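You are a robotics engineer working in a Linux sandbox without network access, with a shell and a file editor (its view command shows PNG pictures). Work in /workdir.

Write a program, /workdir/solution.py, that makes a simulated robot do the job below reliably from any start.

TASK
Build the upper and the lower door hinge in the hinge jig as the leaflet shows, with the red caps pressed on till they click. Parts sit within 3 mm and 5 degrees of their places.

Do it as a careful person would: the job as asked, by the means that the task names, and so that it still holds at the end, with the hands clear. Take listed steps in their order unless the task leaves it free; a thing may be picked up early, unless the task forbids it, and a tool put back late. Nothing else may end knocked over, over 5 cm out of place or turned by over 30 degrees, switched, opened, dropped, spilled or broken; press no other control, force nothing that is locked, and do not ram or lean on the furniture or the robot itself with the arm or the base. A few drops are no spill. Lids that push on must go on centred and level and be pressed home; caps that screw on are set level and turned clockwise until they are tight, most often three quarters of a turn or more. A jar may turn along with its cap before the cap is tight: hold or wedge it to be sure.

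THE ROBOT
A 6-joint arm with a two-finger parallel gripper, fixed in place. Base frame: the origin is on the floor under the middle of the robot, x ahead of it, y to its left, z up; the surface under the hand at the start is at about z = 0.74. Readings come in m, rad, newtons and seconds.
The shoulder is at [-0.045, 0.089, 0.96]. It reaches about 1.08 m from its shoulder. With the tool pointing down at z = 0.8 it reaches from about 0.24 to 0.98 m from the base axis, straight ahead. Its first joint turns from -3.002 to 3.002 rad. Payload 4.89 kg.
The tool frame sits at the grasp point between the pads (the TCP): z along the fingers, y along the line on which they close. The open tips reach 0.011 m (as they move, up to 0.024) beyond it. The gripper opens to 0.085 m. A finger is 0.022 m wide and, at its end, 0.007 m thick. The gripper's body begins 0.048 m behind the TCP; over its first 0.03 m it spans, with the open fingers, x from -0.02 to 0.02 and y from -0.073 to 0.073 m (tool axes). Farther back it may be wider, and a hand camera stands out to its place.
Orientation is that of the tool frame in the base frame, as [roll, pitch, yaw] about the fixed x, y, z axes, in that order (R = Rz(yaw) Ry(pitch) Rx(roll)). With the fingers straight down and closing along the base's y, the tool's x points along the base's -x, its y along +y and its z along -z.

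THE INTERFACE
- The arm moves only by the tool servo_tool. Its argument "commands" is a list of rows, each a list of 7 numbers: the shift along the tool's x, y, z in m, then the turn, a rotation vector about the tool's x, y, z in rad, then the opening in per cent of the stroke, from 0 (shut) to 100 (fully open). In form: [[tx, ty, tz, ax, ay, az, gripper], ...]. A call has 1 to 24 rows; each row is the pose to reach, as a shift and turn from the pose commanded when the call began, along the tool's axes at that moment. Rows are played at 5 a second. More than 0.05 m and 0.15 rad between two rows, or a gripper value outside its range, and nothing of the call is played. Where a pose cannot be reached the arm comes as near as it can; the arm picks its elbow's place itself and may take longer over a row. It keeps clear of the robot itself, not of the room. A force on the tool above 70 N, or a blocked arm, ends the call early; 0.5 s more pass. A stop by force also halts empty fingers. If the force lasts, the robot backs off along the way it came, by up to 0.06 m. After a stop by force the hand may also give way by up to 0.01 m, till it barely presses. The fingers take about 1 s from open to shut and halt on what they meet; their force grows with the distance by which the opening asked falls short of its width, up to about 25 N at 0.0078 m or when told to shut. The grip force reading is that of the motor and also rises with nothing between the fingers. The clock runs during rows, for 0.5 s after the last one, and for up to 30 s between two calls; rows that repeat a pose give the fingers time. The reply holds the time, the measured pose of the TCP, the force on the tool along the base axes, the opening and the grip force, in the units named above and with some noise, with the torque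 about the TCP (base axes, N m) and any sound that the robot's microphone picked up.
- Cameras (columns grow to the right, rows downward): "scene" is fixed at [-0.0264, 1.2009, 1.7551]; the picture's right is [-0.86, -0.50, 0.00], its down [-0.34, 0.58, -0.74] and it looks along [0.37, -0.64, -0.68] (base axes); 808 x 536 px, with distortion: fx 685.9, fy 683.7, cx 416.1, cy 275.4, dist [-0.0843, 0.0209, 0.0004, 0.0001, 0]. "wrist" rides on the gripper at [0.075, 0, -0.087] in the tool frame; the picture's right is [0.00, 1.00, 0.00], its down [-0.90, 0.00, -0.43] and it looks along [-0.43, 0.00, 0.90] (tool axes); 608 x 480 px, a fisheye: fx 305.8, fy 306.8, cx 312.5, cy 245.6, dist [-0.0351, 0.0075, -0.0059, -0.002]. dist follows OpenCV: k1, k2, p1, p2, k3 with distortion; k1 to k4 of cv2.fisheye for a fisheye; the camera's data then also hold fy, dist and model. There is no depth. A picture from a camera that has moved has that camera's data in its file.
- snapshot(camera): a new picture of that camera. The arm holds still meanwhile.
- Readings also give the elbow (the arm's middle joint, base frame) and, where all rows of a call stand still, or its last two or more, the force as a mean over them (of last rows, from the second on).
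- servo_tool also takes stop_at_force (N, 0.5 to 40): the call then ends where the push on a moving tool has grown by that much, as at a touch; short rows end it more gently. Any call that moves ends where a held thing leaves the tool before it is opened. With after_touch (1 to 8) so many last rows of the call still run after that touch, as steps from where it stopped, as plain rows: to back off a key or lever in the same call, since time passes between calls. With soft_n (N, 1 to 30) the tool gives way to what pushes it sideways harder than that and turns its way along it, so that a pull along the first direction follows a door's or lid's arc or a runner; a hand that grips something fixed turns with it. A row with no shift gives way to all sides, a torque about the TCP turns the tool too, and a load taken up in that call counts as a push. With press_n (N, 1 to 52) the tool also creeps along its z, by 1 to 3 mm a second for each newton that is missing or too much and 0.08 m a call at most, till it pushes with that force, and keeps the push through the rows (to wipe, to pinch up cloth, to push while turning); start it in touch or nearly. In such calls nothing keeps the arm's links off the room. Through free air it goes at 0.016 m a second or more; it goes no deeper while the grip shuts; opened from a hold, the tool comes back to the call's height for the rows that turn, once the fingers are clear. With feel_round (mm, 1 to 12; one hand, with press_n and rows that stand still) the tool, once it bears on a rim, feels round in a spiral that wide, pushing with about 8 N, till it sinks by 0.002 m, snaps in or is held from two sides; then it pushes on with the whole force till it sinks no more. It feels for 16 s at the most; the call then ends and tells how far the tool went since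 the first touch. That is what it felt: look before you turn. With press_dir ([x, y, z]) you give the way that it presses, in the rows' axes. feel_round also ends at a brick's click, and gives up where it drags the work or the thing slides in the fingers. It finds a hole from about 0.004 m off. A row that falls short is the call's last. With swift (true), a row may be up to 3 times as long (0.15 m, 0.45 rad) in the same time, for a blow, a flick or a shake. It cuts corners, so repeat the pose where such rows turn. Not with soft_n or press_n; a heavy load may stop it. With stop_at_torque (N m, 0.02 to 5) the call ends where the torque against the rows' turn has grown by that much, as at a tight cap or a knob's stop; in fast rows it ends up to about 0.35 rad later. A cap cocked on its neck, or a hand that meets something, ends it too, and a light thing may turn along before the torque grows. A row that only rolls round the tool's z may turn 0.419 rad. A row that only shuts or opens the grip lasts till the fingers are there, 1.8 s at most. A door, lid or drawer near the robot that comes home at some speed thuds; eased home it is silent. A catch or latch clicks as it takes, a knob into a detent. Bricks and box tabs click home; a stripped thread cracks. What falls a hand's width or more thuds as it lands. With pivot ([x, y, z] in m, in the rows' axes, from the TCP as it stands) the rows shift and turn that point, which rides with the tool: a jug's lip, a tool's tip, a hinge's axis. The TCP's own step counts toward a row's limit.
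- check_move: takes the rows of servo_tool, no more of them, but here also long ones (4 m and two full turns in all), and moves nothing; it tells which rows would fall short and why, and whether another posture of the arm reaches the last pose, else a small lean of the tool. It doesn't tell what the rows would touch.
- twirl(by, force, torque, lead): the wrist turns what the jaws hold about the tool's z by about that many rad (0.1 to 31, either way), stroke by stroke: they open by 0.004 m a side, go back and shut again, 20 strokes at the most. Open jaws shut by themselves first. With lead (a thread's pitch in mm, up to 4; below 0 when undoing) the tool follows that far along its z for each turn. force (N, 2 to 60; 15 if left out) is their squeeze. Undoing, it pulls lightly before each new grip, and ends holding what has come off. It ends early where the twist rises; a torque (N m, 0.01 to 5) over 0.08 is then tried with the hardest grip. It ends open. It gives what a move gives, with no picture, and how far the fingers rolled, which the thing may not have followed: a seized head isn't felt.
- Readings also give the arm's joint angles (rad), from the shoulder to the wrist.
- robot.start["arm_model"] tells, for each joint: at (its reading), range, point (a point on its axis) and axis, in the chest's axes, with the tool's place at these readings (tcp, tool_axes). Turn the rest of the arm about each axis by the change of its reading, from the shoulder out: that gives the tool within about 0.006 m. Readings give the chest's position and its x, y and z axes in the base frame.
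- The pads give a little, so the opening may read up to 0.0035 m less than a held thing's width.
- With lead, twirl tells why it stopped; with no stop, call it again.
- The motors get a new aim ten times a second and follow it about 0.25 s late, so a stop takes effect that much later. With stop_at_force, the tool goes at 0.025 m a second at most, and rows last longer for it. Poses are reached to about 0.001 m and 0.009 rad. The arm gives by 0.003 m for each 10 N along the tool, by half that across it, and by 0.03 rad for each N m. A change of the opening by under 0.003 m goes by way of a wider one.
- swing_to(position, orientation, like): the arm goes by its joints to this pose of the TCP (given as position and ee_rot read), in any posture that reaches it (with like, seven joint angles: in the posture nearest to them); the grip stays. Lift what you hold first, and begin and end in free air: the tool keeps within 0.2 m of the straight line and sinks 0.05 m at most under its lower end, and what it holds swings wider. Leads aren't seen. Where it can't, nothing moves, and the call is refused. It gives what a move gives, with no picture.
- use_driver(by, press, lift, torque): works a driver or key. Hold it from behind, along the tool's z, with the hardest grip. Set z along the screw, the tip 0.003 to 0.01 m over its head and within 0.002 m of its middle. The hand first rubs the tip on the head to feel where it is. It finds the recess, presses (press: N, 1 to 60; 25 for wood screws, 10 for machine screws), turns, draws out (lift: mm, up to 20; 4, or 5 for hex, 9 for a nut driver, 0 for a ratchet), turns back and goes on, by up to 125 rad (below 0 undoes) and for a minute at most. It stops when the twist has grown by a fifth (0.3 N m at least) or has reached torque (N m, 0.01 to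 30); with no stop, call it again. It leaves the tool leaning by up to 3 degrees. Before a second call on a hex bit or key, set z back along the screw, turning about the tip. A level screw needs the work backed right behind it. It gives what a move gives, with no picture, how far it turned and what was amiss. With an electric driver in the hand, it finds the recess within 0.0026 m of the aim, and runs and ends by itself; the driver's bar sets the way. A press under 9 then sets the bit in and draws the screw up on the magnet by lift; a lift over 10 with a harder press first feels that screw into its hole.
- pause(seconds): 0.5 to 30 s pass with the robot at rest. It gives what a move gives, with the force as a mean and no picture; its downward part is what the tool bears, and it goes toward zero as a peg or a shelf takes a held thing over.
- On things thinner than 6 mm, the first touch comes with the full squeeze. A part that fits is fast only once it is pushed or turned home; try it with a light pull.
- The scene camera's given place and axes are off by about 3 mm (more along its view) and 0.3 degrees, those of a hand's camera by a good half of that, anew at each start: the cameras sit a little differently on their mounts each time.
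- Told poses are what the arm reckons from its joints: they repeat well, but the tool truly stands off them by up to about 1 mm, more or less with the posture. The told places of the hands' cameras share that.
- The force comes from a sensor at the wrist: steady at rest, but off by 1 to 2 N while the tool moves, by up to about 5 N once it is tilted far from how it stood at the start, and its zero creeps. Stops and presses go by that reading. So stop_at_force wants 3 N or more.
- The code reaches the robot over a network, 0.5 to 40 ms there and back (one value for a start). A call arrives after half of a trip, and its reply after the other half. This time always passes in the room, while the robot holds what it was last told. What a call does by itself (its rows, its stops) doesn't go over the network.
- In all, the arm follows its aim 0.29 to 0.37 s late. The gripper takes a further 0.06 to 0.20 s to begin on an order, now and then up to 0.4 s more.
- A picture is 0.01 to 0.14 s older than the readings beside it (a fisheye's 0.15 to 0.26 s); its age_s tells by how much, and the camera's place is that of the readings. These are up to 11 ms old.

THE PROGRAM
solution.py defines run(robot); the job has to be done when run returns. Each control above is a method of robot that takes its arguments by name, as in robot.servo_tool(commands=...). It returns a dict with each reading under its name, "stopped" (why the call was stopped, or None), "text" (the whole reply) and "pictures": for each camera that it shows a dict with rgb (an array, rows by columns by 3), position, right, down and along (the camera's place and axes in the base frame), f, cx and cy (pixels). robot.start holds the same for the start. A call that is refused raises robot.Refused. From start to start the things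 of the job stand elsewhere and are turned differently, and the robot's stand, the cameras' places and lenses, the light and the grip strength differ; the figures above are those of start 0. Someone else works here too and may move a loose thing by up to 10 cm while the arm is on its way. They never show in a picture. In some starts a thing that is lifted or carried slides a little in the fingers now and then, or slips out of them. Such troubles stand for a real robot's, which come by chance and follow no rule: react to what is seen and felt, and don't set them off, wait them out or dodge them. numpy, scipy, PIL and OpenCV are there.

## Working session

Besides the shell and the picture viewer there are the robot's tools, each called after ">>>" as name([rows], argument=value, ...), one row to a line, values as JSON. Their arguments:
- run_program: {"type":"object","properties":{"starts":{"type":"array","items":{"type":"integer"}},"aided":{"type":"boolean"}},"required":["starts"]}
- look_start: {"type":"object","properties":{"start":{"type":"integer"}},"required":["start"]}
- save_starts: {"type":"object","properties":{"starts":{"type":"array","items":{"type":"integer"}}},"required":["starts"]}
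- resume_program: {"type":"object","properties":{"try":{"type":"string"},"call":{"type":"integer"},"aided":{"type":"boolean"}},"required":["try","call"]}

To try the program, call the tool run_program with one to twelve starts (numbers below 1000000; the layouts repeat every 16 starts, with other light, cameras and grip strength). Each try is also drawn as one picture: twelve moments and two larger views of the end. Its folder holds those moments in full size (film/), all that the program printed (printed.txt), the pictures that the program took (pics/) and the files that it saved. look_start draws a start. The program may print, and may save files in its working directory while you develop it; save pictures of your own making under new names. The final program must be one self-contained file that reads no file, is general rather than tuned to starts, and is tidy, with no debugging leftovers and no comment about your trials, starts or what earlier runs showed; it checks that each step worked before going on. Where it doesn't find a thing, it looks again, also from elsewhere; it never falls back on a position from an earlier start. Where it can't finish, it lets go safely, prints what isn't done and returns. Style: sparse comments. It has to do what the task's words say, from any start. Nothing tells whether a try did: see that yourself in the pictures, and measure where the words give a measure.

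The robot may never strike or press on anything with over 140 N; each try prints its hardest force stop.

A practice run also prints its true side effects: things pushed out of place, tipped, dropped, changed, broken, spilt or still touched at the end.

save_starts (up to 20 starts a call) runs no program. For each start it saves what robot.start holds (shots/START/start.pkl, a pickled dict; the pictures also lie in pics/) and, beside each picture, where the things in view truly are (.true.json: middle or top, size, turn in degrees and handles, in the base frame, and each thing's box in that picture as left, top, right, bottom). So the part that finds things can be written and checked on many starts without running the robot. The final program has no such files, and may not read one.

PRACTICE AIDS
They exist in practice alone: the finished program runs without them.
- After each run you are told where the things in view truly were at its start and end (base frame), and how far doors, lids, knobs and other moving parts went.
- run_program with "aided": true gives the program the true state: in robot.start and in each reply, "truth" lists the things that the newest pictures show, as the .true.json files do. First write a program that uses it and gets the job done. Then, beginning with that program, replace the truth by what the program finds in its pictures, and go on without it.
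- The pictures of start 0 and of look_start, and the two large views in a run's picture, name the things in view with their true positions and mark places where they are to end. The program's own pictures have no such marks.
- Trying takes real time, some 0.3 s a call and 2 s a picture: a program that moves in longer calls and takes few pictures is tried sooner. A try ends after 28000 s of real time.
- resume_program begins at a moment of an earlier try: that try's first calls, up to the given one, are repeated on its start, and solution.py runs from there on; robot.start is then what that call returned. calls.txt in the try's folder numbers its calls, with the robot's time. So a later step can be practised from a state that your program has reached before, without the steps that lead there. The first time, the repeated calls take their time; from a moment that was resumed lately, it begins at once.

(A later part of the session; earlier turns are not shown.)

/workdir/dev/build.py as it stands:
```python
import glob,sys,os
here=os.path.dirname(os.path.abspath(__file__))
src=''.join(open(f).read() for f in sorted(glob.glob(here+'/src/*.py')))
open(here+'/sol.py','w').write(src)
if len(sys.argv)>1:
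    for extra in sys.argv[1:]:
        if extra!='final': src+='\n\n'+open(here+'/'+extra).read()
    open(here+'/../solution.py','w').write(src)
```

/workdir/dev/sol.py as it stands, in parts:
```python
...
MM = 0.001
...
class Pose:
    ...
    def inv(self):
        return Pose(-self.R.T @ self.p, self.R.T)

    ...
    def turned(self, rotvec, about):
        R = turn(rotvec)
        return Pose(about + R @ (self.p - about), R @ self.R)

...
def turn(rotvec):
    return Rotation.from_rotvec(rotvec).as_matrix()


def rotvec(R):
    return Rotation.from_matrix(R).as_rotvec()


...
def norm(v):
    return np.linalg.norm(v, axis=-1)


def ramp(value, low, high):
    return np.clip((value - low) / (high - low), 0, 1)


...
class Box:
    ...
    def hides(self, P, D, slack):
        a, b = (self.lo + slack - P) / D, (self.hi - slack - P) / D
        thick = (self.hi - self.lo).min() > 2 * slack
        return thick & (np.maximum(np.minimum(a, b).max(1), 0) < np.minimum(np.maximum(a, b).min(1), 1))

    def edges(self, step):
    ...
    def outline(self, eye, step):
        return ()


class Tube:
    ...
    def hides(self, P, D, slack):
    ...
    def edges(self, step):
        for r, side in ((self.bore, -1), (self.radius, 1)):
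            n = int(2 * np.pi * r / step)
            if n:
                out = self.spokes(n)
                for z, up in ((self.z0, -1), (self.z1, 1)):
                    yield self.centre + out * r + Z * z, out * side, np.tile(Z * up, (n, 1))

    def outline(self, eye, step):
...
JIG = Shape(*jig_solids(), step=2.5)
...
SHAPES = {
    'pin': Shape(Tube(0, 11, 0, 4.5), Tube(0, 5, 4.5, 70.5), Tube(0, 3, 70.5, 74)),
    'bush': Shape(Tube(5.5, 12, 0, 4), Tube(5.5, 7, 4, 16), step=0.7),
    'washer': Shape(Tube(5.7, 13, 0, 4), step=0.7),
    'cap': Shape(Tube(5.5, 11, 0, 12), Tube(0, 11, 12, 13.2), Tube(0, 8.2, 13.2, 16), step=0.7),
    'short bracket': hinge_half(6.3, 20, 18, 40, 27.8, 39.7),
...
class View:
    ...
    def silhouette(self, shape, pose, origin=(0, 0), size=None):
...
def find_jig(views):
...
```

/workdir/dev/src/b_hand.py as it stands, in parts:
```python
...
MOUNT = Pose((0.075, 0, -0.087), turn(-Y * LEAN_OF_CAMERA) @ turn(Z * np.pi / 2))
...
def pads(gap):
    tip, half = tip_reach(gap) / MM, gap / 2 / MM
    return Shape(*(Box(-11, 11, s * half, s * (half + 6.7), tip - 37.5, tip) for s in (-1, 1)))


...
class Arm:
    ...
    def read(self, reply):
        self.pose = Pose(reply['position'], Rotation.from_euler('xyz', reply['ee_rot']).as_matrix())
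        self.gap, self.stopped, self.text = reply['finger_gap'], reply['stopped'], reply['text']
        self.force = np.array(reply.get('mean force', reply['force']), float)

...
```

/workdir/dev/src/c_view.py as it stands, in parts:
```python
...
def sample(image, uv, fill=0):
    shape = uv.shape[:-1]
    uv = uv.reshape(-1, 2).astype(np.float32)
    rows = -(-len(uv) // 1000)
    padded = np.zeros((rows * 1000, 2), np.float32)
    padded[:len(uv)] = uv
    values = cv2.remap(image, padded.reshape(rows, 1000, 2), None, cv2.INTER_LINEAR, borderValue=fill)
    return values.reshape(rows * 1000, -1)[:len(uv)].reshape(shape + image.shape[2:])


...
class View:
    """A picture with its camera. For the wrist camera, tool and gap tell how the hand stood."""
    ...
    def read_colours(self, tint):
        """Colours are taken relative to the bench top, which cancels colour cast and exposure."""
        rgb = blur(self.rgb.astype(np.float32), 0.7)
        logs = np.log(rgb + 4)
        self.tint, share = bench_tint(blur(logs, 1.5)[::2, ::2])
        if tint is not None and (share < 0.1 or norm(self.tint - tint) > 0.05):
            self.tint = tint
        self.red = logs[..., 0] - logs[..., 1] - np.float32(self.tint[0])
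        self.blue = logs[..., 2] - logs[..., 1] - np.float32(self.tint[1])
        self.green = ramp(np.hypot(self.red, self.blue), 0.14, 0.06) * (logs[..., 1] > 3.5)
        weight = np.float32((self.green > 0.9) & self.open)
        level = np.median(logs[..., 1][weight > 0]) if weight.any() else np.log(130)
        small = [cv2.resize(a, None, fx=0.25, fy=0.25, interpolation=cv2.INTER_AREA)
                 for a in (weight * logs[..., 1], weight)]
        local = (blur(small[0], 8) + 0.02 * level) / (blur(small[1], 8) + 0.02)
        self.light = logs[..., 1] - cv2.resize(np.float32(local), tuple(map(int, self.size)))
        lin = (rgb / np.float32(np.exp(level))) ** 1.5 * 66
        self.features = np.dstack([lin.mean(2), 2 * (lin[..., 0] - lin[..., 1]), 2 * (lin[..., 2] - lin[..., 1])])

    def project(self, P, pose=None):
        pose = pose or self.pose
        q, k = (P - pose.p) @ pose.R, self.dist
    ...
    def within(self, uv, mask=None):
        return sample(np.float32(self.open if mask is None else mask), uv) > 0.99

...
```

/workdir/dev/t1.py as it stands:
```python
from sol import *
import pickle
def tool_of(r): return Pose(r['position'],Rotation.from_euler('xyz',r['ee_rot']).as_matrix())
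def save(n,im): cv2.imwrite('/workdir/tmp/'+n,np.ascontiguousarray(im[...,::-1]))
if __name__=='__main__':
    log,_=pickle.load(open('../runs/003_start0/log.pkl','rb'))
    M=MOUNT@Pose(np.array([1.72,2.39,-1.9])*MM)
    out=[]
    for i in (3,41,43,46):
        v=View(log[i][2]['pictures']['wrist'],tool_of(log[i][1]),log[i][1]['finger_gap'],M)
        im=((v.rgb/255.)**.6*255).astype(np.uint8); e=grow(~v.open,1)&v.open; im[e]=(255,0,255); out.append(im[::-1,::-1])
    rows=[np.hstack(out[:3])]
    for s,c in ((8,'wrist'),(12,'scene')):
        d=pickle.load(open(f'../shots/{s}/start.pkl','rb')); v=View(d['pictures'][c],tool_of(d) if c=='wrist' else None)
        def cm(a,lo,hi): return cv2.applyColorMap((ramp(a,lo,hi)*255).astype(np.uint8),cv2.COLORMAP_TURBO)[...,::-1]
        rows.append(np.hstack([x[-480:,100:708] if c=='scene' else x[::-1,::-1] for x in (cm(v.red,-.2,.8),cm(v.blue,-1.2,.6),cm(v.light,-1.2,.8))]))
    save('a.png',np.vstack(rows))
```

View /workdir/tmp/a.png

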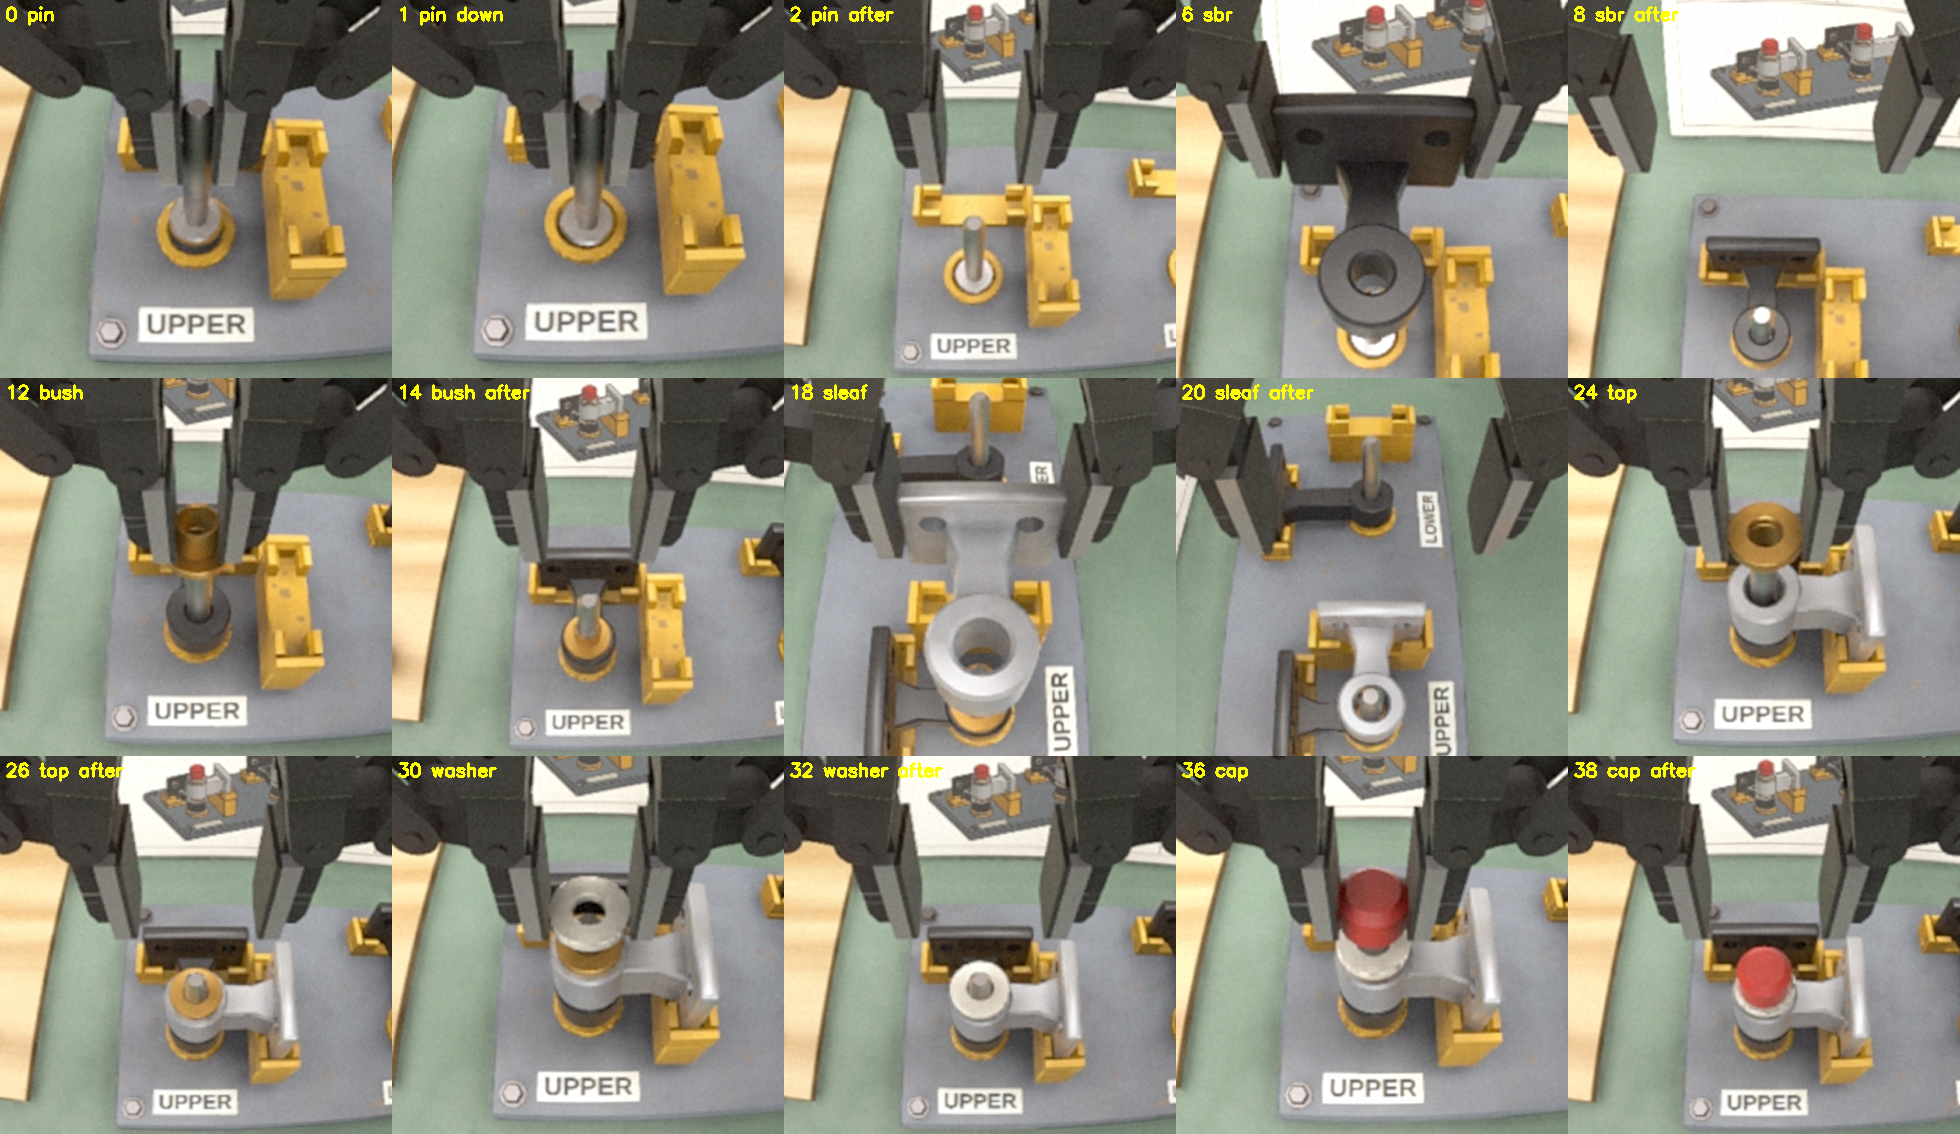

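```bash
cd /workdir/dev; cat > src/e_fit.py <<'E'


# ---------------------------------------------------------------- fitting shapes to the edges in pictures

ORIGIN = Pose()


def nudged(pose, x, about=(0, 0, 0)):
    return pose.turned(x[3:6], pose(about)).moved(x[:3])


class Sight:
    """A shape looked for in a view. placing(x) is its pose in the camera's frame; blockers may hide it."""

    def __init__(self, view, shape, placing, blockers=(), mask=None):
        self.view, self.shape, self.placing, self.mask = view, shape, placing, mask
        self.blockers = [(other, pose.inv() @ view.pose) for other, pose in blockers]

    def contour(self, x):
        """Visible edge points, their pixels and normals, the length in pixels that each stands for, and the outline."""
        pose = self.placing(x)
        P, T, rim = self.shape.contour(pose.inv().p)
        uv = self.view.project(pose(P), ORIGIN)
        along = self.view.project(pose(P + self.shape.step * T), ORIGIN) - uv
        seen = self.view.within(uv, self.mask) & (norm(along) > 0.1)
        for other, camera in self.blockers:
            seen[seen] = ~other.hides(camera(pose(P[seen])), camera.p, MM)
        length = norm(along[seen])
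        return P[seen], uv[seen], along[seen][:, ::-1] * (1, -1) / length[:, None], length, rim[seen]

    def nearest_edges(self, uv, normals, reach):
        """How far along each normal the most likely edge lies, and how strong it is."""
        offsets = np.arange(-reach - 1, reach + 1.01, 0.5)
        line = uv[:, None] + offsets[:, None] * normals[:, None]
        beside = (normals[:, ::-1] * (1, -1))[:, None]
        profile = sum(sample(self.view.features, line + k * beside) for k in (-1, 0, 1)) / 3
        slope = norm(profile[:, 2:] - profile[:, :-2])
        before, here, after, offsets = slope[:, :-2], slope[:, 1:-1], slope[:, 2:], offsets[2:-2]
        merit = ((here >= after) & (here > before)) * np.sqrt(here) * np.exp(-0.5 * (offsets / (0.6 * reach)) ** 2)
        best = np.arange(len(uv)), merit.argmax(1)
        bend = np.minimum(before[best] - 2 * here[best] + after[best], -1e-6)
        found = merit[best] > 0
        return (offsets[best[1]] + 0.25 * (before[best] - after[best]) / bend) * found, here[best] * found

    def support(self, x):
        """The share of the contour that lies on edges, and the length in pixels that was judged."""
        _, uv, normals, length, rim = self.contour(x)
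        if len(uv) < 8:
            return 0.0, 0.0
        offset, strength = self.nearest_edges(uv, normals, 2.5)
        good = ramp(abs(offset), 1.7, 0.7) * ramp(strength / self.view.grain, 1.3, 3)
        return np.average(good, weights=length * (0.5 + rim)), length.sum()

    def rough_scores(self, trials):
        """How well edges run along the contour for each of many trial parameters."""
        P, _, normals, length, rim = self.contour(trials[0] * 0)
        if len(P) < 8:
            return np.zeros(len(trials))
        some = slice(None, None, len(P) // 150 + 1)
        uv = self.view.project(np.array([self.placing(x)(P[some]) for x in trials]), ORIGIN)
        across, along = (norm(sample(self.view.features, uv + 1.5 * n) - sample(self.view.features, uv - 1.5 * n))
                         for n in (normals[some], normals[some, ::-1] * (1, -1)))
        good = (across - along) / (across + along + 6 * self.view.grain)
        return np.average(good, 1, (length * (0.5 + rim))[some])


def adjust(sights, spread, reaches, x=None):
    """The parameters, each expected within its spread, that lay the contours on the edges."""
    spread = np.array(spread, float)
    x = np.zeros(len(spread)) if x is None else np.array(x, float)
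    for reach in reaches:
        blocks = []
        for sight in sights:
            P, uv, normals, length, _ = sight.contour(x)
            if len(P) < 8:
                continue
            offset, strength = sight.nearest_edges(uv, normals, reach)
            moved = sight.view.project(np.array([sight.placing(x + d)(P) for d in np.eye(len(x)) * 1e-5]), ORIGIN)
            slopes = ((moved - uv) * normals).sum(-1).T / 1e-5 * spread
            blocks.append((slopes, offset, np.minimum(length / 6, 1) * ramp(strength / sight.view.grain, 1.3, 6)))
        if not blocks:
            break
        slopes, offset, weight = map(np.concatenate, zip(*blocks))
        change = np.zeros(len(x))
        for _ in range(6):
            w = weight / (0.5 ** 2 + (slopes @ change - offset) ** 2 * (2 / reach) ** 2)
            change = np.linalg.solve(slopes.T @ (slopes * w[:, None]) + np.eye(len(x)), slopes.T @ (w * offset) - x / spread)
        x = x + change * spread
    return x


def refine(views, shape, pose, spread, reaches, blockers=()):
    """A pose fitted to the views, and the share of its contour that they support."""
    cameras = [view.pose.inv() for view in views]
    sights = [Sight(view, shape, lambda x, camera=camera: camera @ nudged(pose, x), blockers)
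              for view, camera in zip(views, cameras)]
    x = adjust(sights, spread, reaches)
    shares, lengths = np.array([sight.support(x) for sight in sights]).T
    return nudged(pose, x), shares @ lengths / (lengths.sum() + 10)


def calibrate(views, jig):
    """The jig's pose and the wrist camera's mount, from views of the jig and of the finger pads."""
    mount = lambda x: MOUNT @ nudged(ORIGIN, x[6:])
    sights = []
    for view in views:
        sights.append(Sight(view, JIG, lambda x, v=view: (v.tool @ mount(x)).inv() @ nudged(jig, x)))
        sights.append(Sight(view, pads(view.gap), lambda x: mount(x).inv(), mask=view.beside_links))
    spread = [0.01, 0.01, 0.002, 0.003, 0.003, 0.05] + [0.002] * 3 + [0.004] * 3
    x = adjust(sights, spread, (9, 7, 5, 4, 3, 2.5, 2, 2))
    return nudged(jig, x), mount(x), np.mean([sight.support(x)[0] for sight in sights[::2]])
E
python - <<'E'
s=open('src/c_view.py').read()
s=s.replace("""2 * (lin[..., 2] - lin[..., 1])])
""","""2 * (lin[..., 2] - lin[..., 1])])
        steps = norm(self.features[1:] - self.features[:-1])[weight[1:] > 0]
        self.grain = max(float(np.median(steps)) * 0.8, 1.0) if len(steps) > 100 else 2.0
""")
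s=s.replace("""    rows = -(-len(uv) // 1000)
""","""    rows = len(uv) // 1000 + 1
""")
open('src/c_view.py','w').write(s)
E
python build.py; cat >> t1.py <<'E'
def overlay(v,items,crop=None,sc=3,flip=True):
    """items: (shape,pose,colour)"""
    uvs=[]
    for sh,po,col in items:
        P,T,rim=sh.contour(po.inv()(v.pose.p)); uvs.append(v.project(po(P)))
    if crop is None: x=y=0; w,h=v.size
    else:
        c=(uvs[0].min(0)+uvs[0].max(0))/2; x,y,w,h=int(c[0]-crop),int(c[1]-crop),2*crop,2*crop
    im=cv2.warpAffine(v.rgb,np.array([[sc,0,(-x+.5)*sc-.5],[0,sc,(-y+.5)*sc-.5]],float),(int(w*sc),int(h*sc)),flags=cv2.INTER_CUBIC)
    im=((im/255.)**.75*255).astype(np.uint8)
    for uv,(_,_,col) in zip(uvs,items):
        q=((uv-[x,y]+.5)*sc-.5).round().astype(int); q=q[(q>=0).all(1)&(q<im.shape[1::-1]).all(1)]
        im[q[:,1],q[:,0]]=col
    return np.ascontiguousarray(im[::-1,::-1] if flip and v.fisheye else im)
def label(im,t,at=(3,14)): cv2.putText(im,t,at,0,.45,(255,255,0),1,cv2.LINE_AA); return im
def sheet(ims,n):
    h=max(i.shape[0] for i in ims); w=max(i.shape[1] for i in ims)
    ims=[np.pad(i,((0,h-i.shape[0]),(0,w-i.shape[1]),(0,0))) for i in ims]; ims=ims+[ims[0]*0]*(-len(ims)%n)
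    return np.vstack([np.hstack(ims[i:i+n]) for i in range(0,len(ims),n)])
def ps(P): return f'({P.p[0]*1e3:.1f},{P.p[1]*1e3:.1f},{P.p[2]*1e3:.1f}) yaw {np.degrees(P.yaw):.1f} tilt {np.degrees(np.arccos(np.clip(P.R[2,2],-1,1))):.1f}'
E
cat > t7.py <<'E'
from t1 import *
import time
log,_=pickle.load(open('../runs/003_start0/log.pkl','rb'))
V=lambda i,M=MOUNT:View(log[i][2]['pictures']['wrist'],tool_of(log[i][1]),log[i][1]['finger_gap'],M)
for i in range(3,15): print(i,log[i][0],ps(tool_of(log[i][1])),round(V(i).grain,2))
for idx in (range(3,15),(3,5,7,9),(4,6,8),(3,7,13)):
    vs=[V(i) for i in idx]; t=time.time()
    J0,q=find_jig(vs[:2])
    J,M,s=calibrate(vs,J0); d=MOUNT.inv()@M
    print(ps(J0),round(q,2),'->',ps(J),(d.p*1e3).round(2),(rotvec(d.R)*1e3).round(1),round(s,2),round(time.time()-t,1))
E
python t7.py
```

```text
3 jig (630.1,189.5,830.2) yaw -180.0 tilt 179.9 1.1
4 jig (630.0,309.8,829.7) yaw -180.0 tilt 179.9 1.05
5 jig (600.0,219.6,830.1) yaw -90.1 tilt 179.9 1.0
6 jig (599.8,339.7,829.9) yaw -90.1 tilt 179.8 1.0
7 jig (630.2,189.6,830.3) yaw -179.8 tilt 179.7 1.08
8 jig (629.4,310.0,830.1) yaw -179.8 tilt 179.9 1.0
9 jig (599.7,159.8,830.4) yaw 90.0 tilt 179.8 1.01
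10 jig (599.9,280.1,830.1) yaw 89.9 tilt 179.9 1.0
11 jig (574.1,174.2,830.2) yaw 31.1 tilt 179.8 1.01
12 jig (573.9,294.9,830.1) yaw 31.1 tilt 179.9 1.0
13 jig (549.5,189.8,810.4) yaw -179.8 tilt 157.1 1.0
14 jig (549.8,310.0,809.7) yaw -179.8 tilt 157.2 1.0
(579.1,270.7,754.0) yaw -89.7 tilt 0.0 0.72 -> (580.4,272.5,754.7) yaw -90.0 tilt 0.1 [ 1.61  2.37 -2.17] [ 0.2  0.4 -0.4] 0.83 1.3
(579.9,269.6,754.0) yaw -88.8 tilt 0.0 0.7 -> (580.6,272.5,754.7) yaw -90.1 tilt 0.0 [ 1.73  2.31 -2.13] [-0.5  0.1  1.1] 0.86 0.5
(580.8,270.7,754.0) yaw -90.0 tilt 0.0 0.5 -> (580.4,272.3,754.8) yaw -89.9 tilt 0.1 [ 1.33  2.53 -2.28] [ 1.7  1.7 -2.6] 0.85 0.4
(578.7,269.9,754.0) yaw -90.2 tilt 0.0 0.79 -> (580.6,272.2,753.7) yaw -90.1 tilt 0.3 [ 2.22  2.   -1.67] [-1.1 -4.9 -0.9] 0.82 0.4
```

```bash
cd /workdir/dev; cat > t8.py <<'E'
from t1 import *
import json
# colour statistics of parts in start wrist pictures
def truth_pose(x):
    kind={'hinge pin':'pin','flanged bush':'bush','nylon washer':'washer','red locking cap':'cap'}.get(x['name'],x['name'].replace('hinge ',''))
    if kind not in SHAPES: return None,None
    R=turn(Z*np.radians(x['yaw']))@turn(X*np.radians(x['tilt']))
    return kind,Pose(np.array(x['centre'])-R@SHAPES[kind].middle,R)
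if __name__=='__main__':
    rows={}
    ims=[]
    for s in range(16):
        d=pickle.load(open(f'../shots/{s}/start.pkl','rb')); v=View(d['pictures']['wrist'],tool_of(d))
        T=json.load(open(f'../shots/{s}/pics/000_wrist.true.json'))['things']
        for x in T:
            k,P=truth_pose(x)
            if k is None or x['tilt'] not in (0,180): continue
            if norm(P.p-v.pose.p)>0.52: continue
            P,q=refine([v],SHAPES[k],P,(.004,.004,.0001,.001,.001,.02),(5,4,3,2))
            m=v.silhouette(SHAPES[k],P)>0
            if (m&v.open).sum()<.95*m.sum(): continue
            m=cv2.erode(m.astype(np.uint8),np.ones((2,2)))>0
            rows.setdefault(k.split()[-1],[]).append((s,q,*[np.percentile(a[m],(15,50,85)).round(2) for a in (v.red,v.blue,v.light)]))
            ims.append((k.split()[-1],label(overlay(v,[(SHAPES[k],P,(255,0,255))],26,3),f'{s} {q:.2f}')))
    for k,r in rows.items():
        print(k)
        for x in r[::max(1,len(r)//9)]: print('  ',x[0],round(x[1],2),*x[2:])
    ims.sort(key=lambda a:a[0]); save('a.png',sheet([i for _,i in ims],12))
E
python t8.py
```

```text
bush
   0 0.83 [0.25 0.43 0.53] [-0.8  -0.49 -0.17] [-0.48 -0.04  0.03]
   1 0.72 [0.36 0.39 0.43] [-0.52 -0.43 -0.37] [-0.04  0.3   0.36]
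   4 0.63 [0.44 0.46 0.56] [-0.72 -0.51 -0.43] [-0.38  0.11  0.2 ]
   4 0.58 [0.43 0.45 0.55] [-0.69 -0.52 -0.42] [-0.31  0.18  0.25]
   8 0.72 [0.45 0.48 0.59] [-0.81 -0.56 -0.45] [-0.5  -0.    0.08]
   8 0.63 [0.46 0.49 0.61] [-0.82 -0.56 -0.47] [-0.5 -0.   0.1]
   9 0.75 [0.21 0.25 0.34] [-0.42 -0.28 -0.16] [-0.21  0.5   0.64]
   11 0.66 [0.29 0.32 0.44] [-0.52 -0.3  -0.26] [-0.25  0.24  0.32]
   13 0.81 [0.29 0.43 0.58] [-0.95 -0.45 -0.21] [-0.75 -0.08  0.15]
   14 0.71 [0.4  0.45 0.54] [-0.71 -0.54 -0.39] [-0.46  0.02  0.12]
   14 0.64 [0.39 0.44 0.54] [-0.69 -0.53 -0.38] [-0.48  0.07  0.15]
pin
   0 0.7 [0.01 0.11 0.17] [-0.01  0.06  0.13] [-0.46 -0.15  0.28]
   2 0.89 [0.02 0.12 0.2 ] [0.01 0.04 0.11] [-0.54 -0.33 -0.01]
   4 0.68 [0.03 0.1  0.15] [-0.01  0.1   0.16] [-0.48  0.1   0.56]
   6 0.83 [0.23 0.28 0.32] [-0.14 -0.06  0.06] [-0.38 -0.16  0.07]
   9 0.81 [0.07 0.18 0.26] [-0.04  0.03  0.09] [-0.4  -0.25 -0.07]
   9 0.72 [0.01 0.12 0.2 ] [-0.01  0.05  0.13] [-0.51 -0.27  0.23]
   11 0.88 [0.02 0.13 0.19] [0.   0.05 0.1 ] [-0.48 -0.26 -0.06]
   11 0.81 [0.04 0.13 0.2 ] [0.01 0.05 0.11] [-0.48 -0.26  0.01]
   12 0.8 [0.05 0.12 0.18] [0.   0.06 0.07] [-0.44 -0.11  0.28]
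   13 0.83 [0.09 0.17 0.23] [-0.03  0.04  0.12] [-0.5  -0.26  0.09]
   14 0.87 [-0.02  0.06  0.17] [-0.02  0.01  0.11] [-0.41 -0.27  0.06]
   14 0.86 [-0.01  0.09  0.17] [-0.03  0.03  0.12] [-0.45 -0.25  0.22]
cap
   0 0.77 [0.63 1.02 1.21] [-0.02  0.04  0.08] [-1.   -0.51 -0.37]
   0 0.84 [0.67 1.14 1.24] [-0.04 -0.    0.06] [-1.08 -0.59 -0.37]
   4 0.82 [0.65 1.06 1.24] [-0.07  0.03  0.08] [-1.27 -0.57 -0.34]
   7 0.84 [0.56 1.14 1.3 ] [-0.05  0.01  0.05] [-1.23 -0.65 -0.37]
   8 0.79 [0.72 1.17 1.29] [-0.07  0.02  0.07] [-1.13 -0.57 -0.42]
   8 0.79 [0.79 1.25 1.34] [-0.1   0.01  0.05] [-1.15 -0.62 -0.49]
   9 0.79 [0.7  1.26 1.37] [-0.05  0.    0.04] [-1.18 -0.62 -0.41]
   9 0.54 [0.94 1.18 1.29] [-0.01  0.03  0.08] [-0.86 -0.55 -0.47]
   11 0.65 [0.67 0.82 1.13] [-0.02  0.06  0.11] [-1.02 -0.32 -0.16]
   12 0.81 [0.67 0.94 1.21] [-0.02  0.03  0.08] [-1.05 -0.53 -0.39]
   14 0.68 [0.73 0.8  1.19] [-0.02  0.04  0.09] [-0.93 -0.38 -0.2 ]
leaf
   1 0.74 [0.09 0.14 0.16] [0.1  0.17 0.18] [-0.36  0.27  0.55]
   4 0.84 [0.08 0.13 0.17] [0.08 0.13 0.17] [-0.38 -0.15  0.33]
   4 0.67 [0.15 0.16 0.17] [0.14 0.18 0.18] [0.02 0.43 0.58]
   5 0.77 [0.13 0.15 0.16] [0.13 0.17 0.18] [-0.2   0.41  0.59]
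   5 0.6 [0.12 0.16 0.17] [0.12 0.16 0.17] [-0.04  0.31  0.46]
   9 0.86 [0.06 0.13 0.18] [0.09 0.13 0.17] [-0.39 -0.12  0.26]
   11 0.69 [0.11 0.16 0.16] [0.13 0.16 0.17] [-0.35  0.33  0.55]
   11 0.89 [0.06 0.14 0.17] [0.08 0.14 0.17] [-0.39 -0.04  0.3 ]
   13 0.75 [0.1  0.15 0.17] [0.11 0.15 0.17] [-0.27  0.04  0.34]
   13 0.75 [0.06 0.15 0.17] [0.06 0.16 0.19] [-0.61  0.17  0.54]
   15 0.62 [0.11 0.16 0.16] [0.12 0.15 0.16] [-0.45  0.43  0.61]
washer
   1 0.78 [0.14 0.17 0.23] [0.01 0.07 0.1 ] [0.38 0.58 0.65]
   4 0.65 [0.13 0.17 0.24] [0.01 0.08 0.12] [0.31 0.55 0.62]
   9 0.72 [0.2  0.23 0.28] [-0.01  0.07  0.1 ] [0.33 0.56 0.64]
   14 0.85 [0.16 0.17 0.22] [-0.01  0.07  0.12] [0.24 0.41 0.44]
   14 0.82 [0.16 0.17 0.22] [-0.01  0.08  0.12] [0.26 0.42 0.44]
bracket
   4 0.89 [0.02 0.15 0.2 ] [0.01 0.08 0.14] [-1.47 -0.97 -0.65]
   5 0.86 [0.07 0.17 0.19] [0.05 0.13 0.15] [-0.92 -0.55 -0.42]
   13 0.89 [0.1  0.18 0.2 ] [0.06 0.13 0.15] [-0.81 -0.56 -0.47]
   13 0.87 [0.03 0.12 0.2 ] [0.02 0.08 0.15] [-1.19 -0.84 -0.54]
   14 0.85 [-0.01  0.06  0.17] [0.01 0.07 0.14] [-1.34 -1.08 -0.58]
   15 0.81 [0.08 0.18 0.2 ] [0.06 0.14 0.16] [-0.82 -0.64 -0.51]
```

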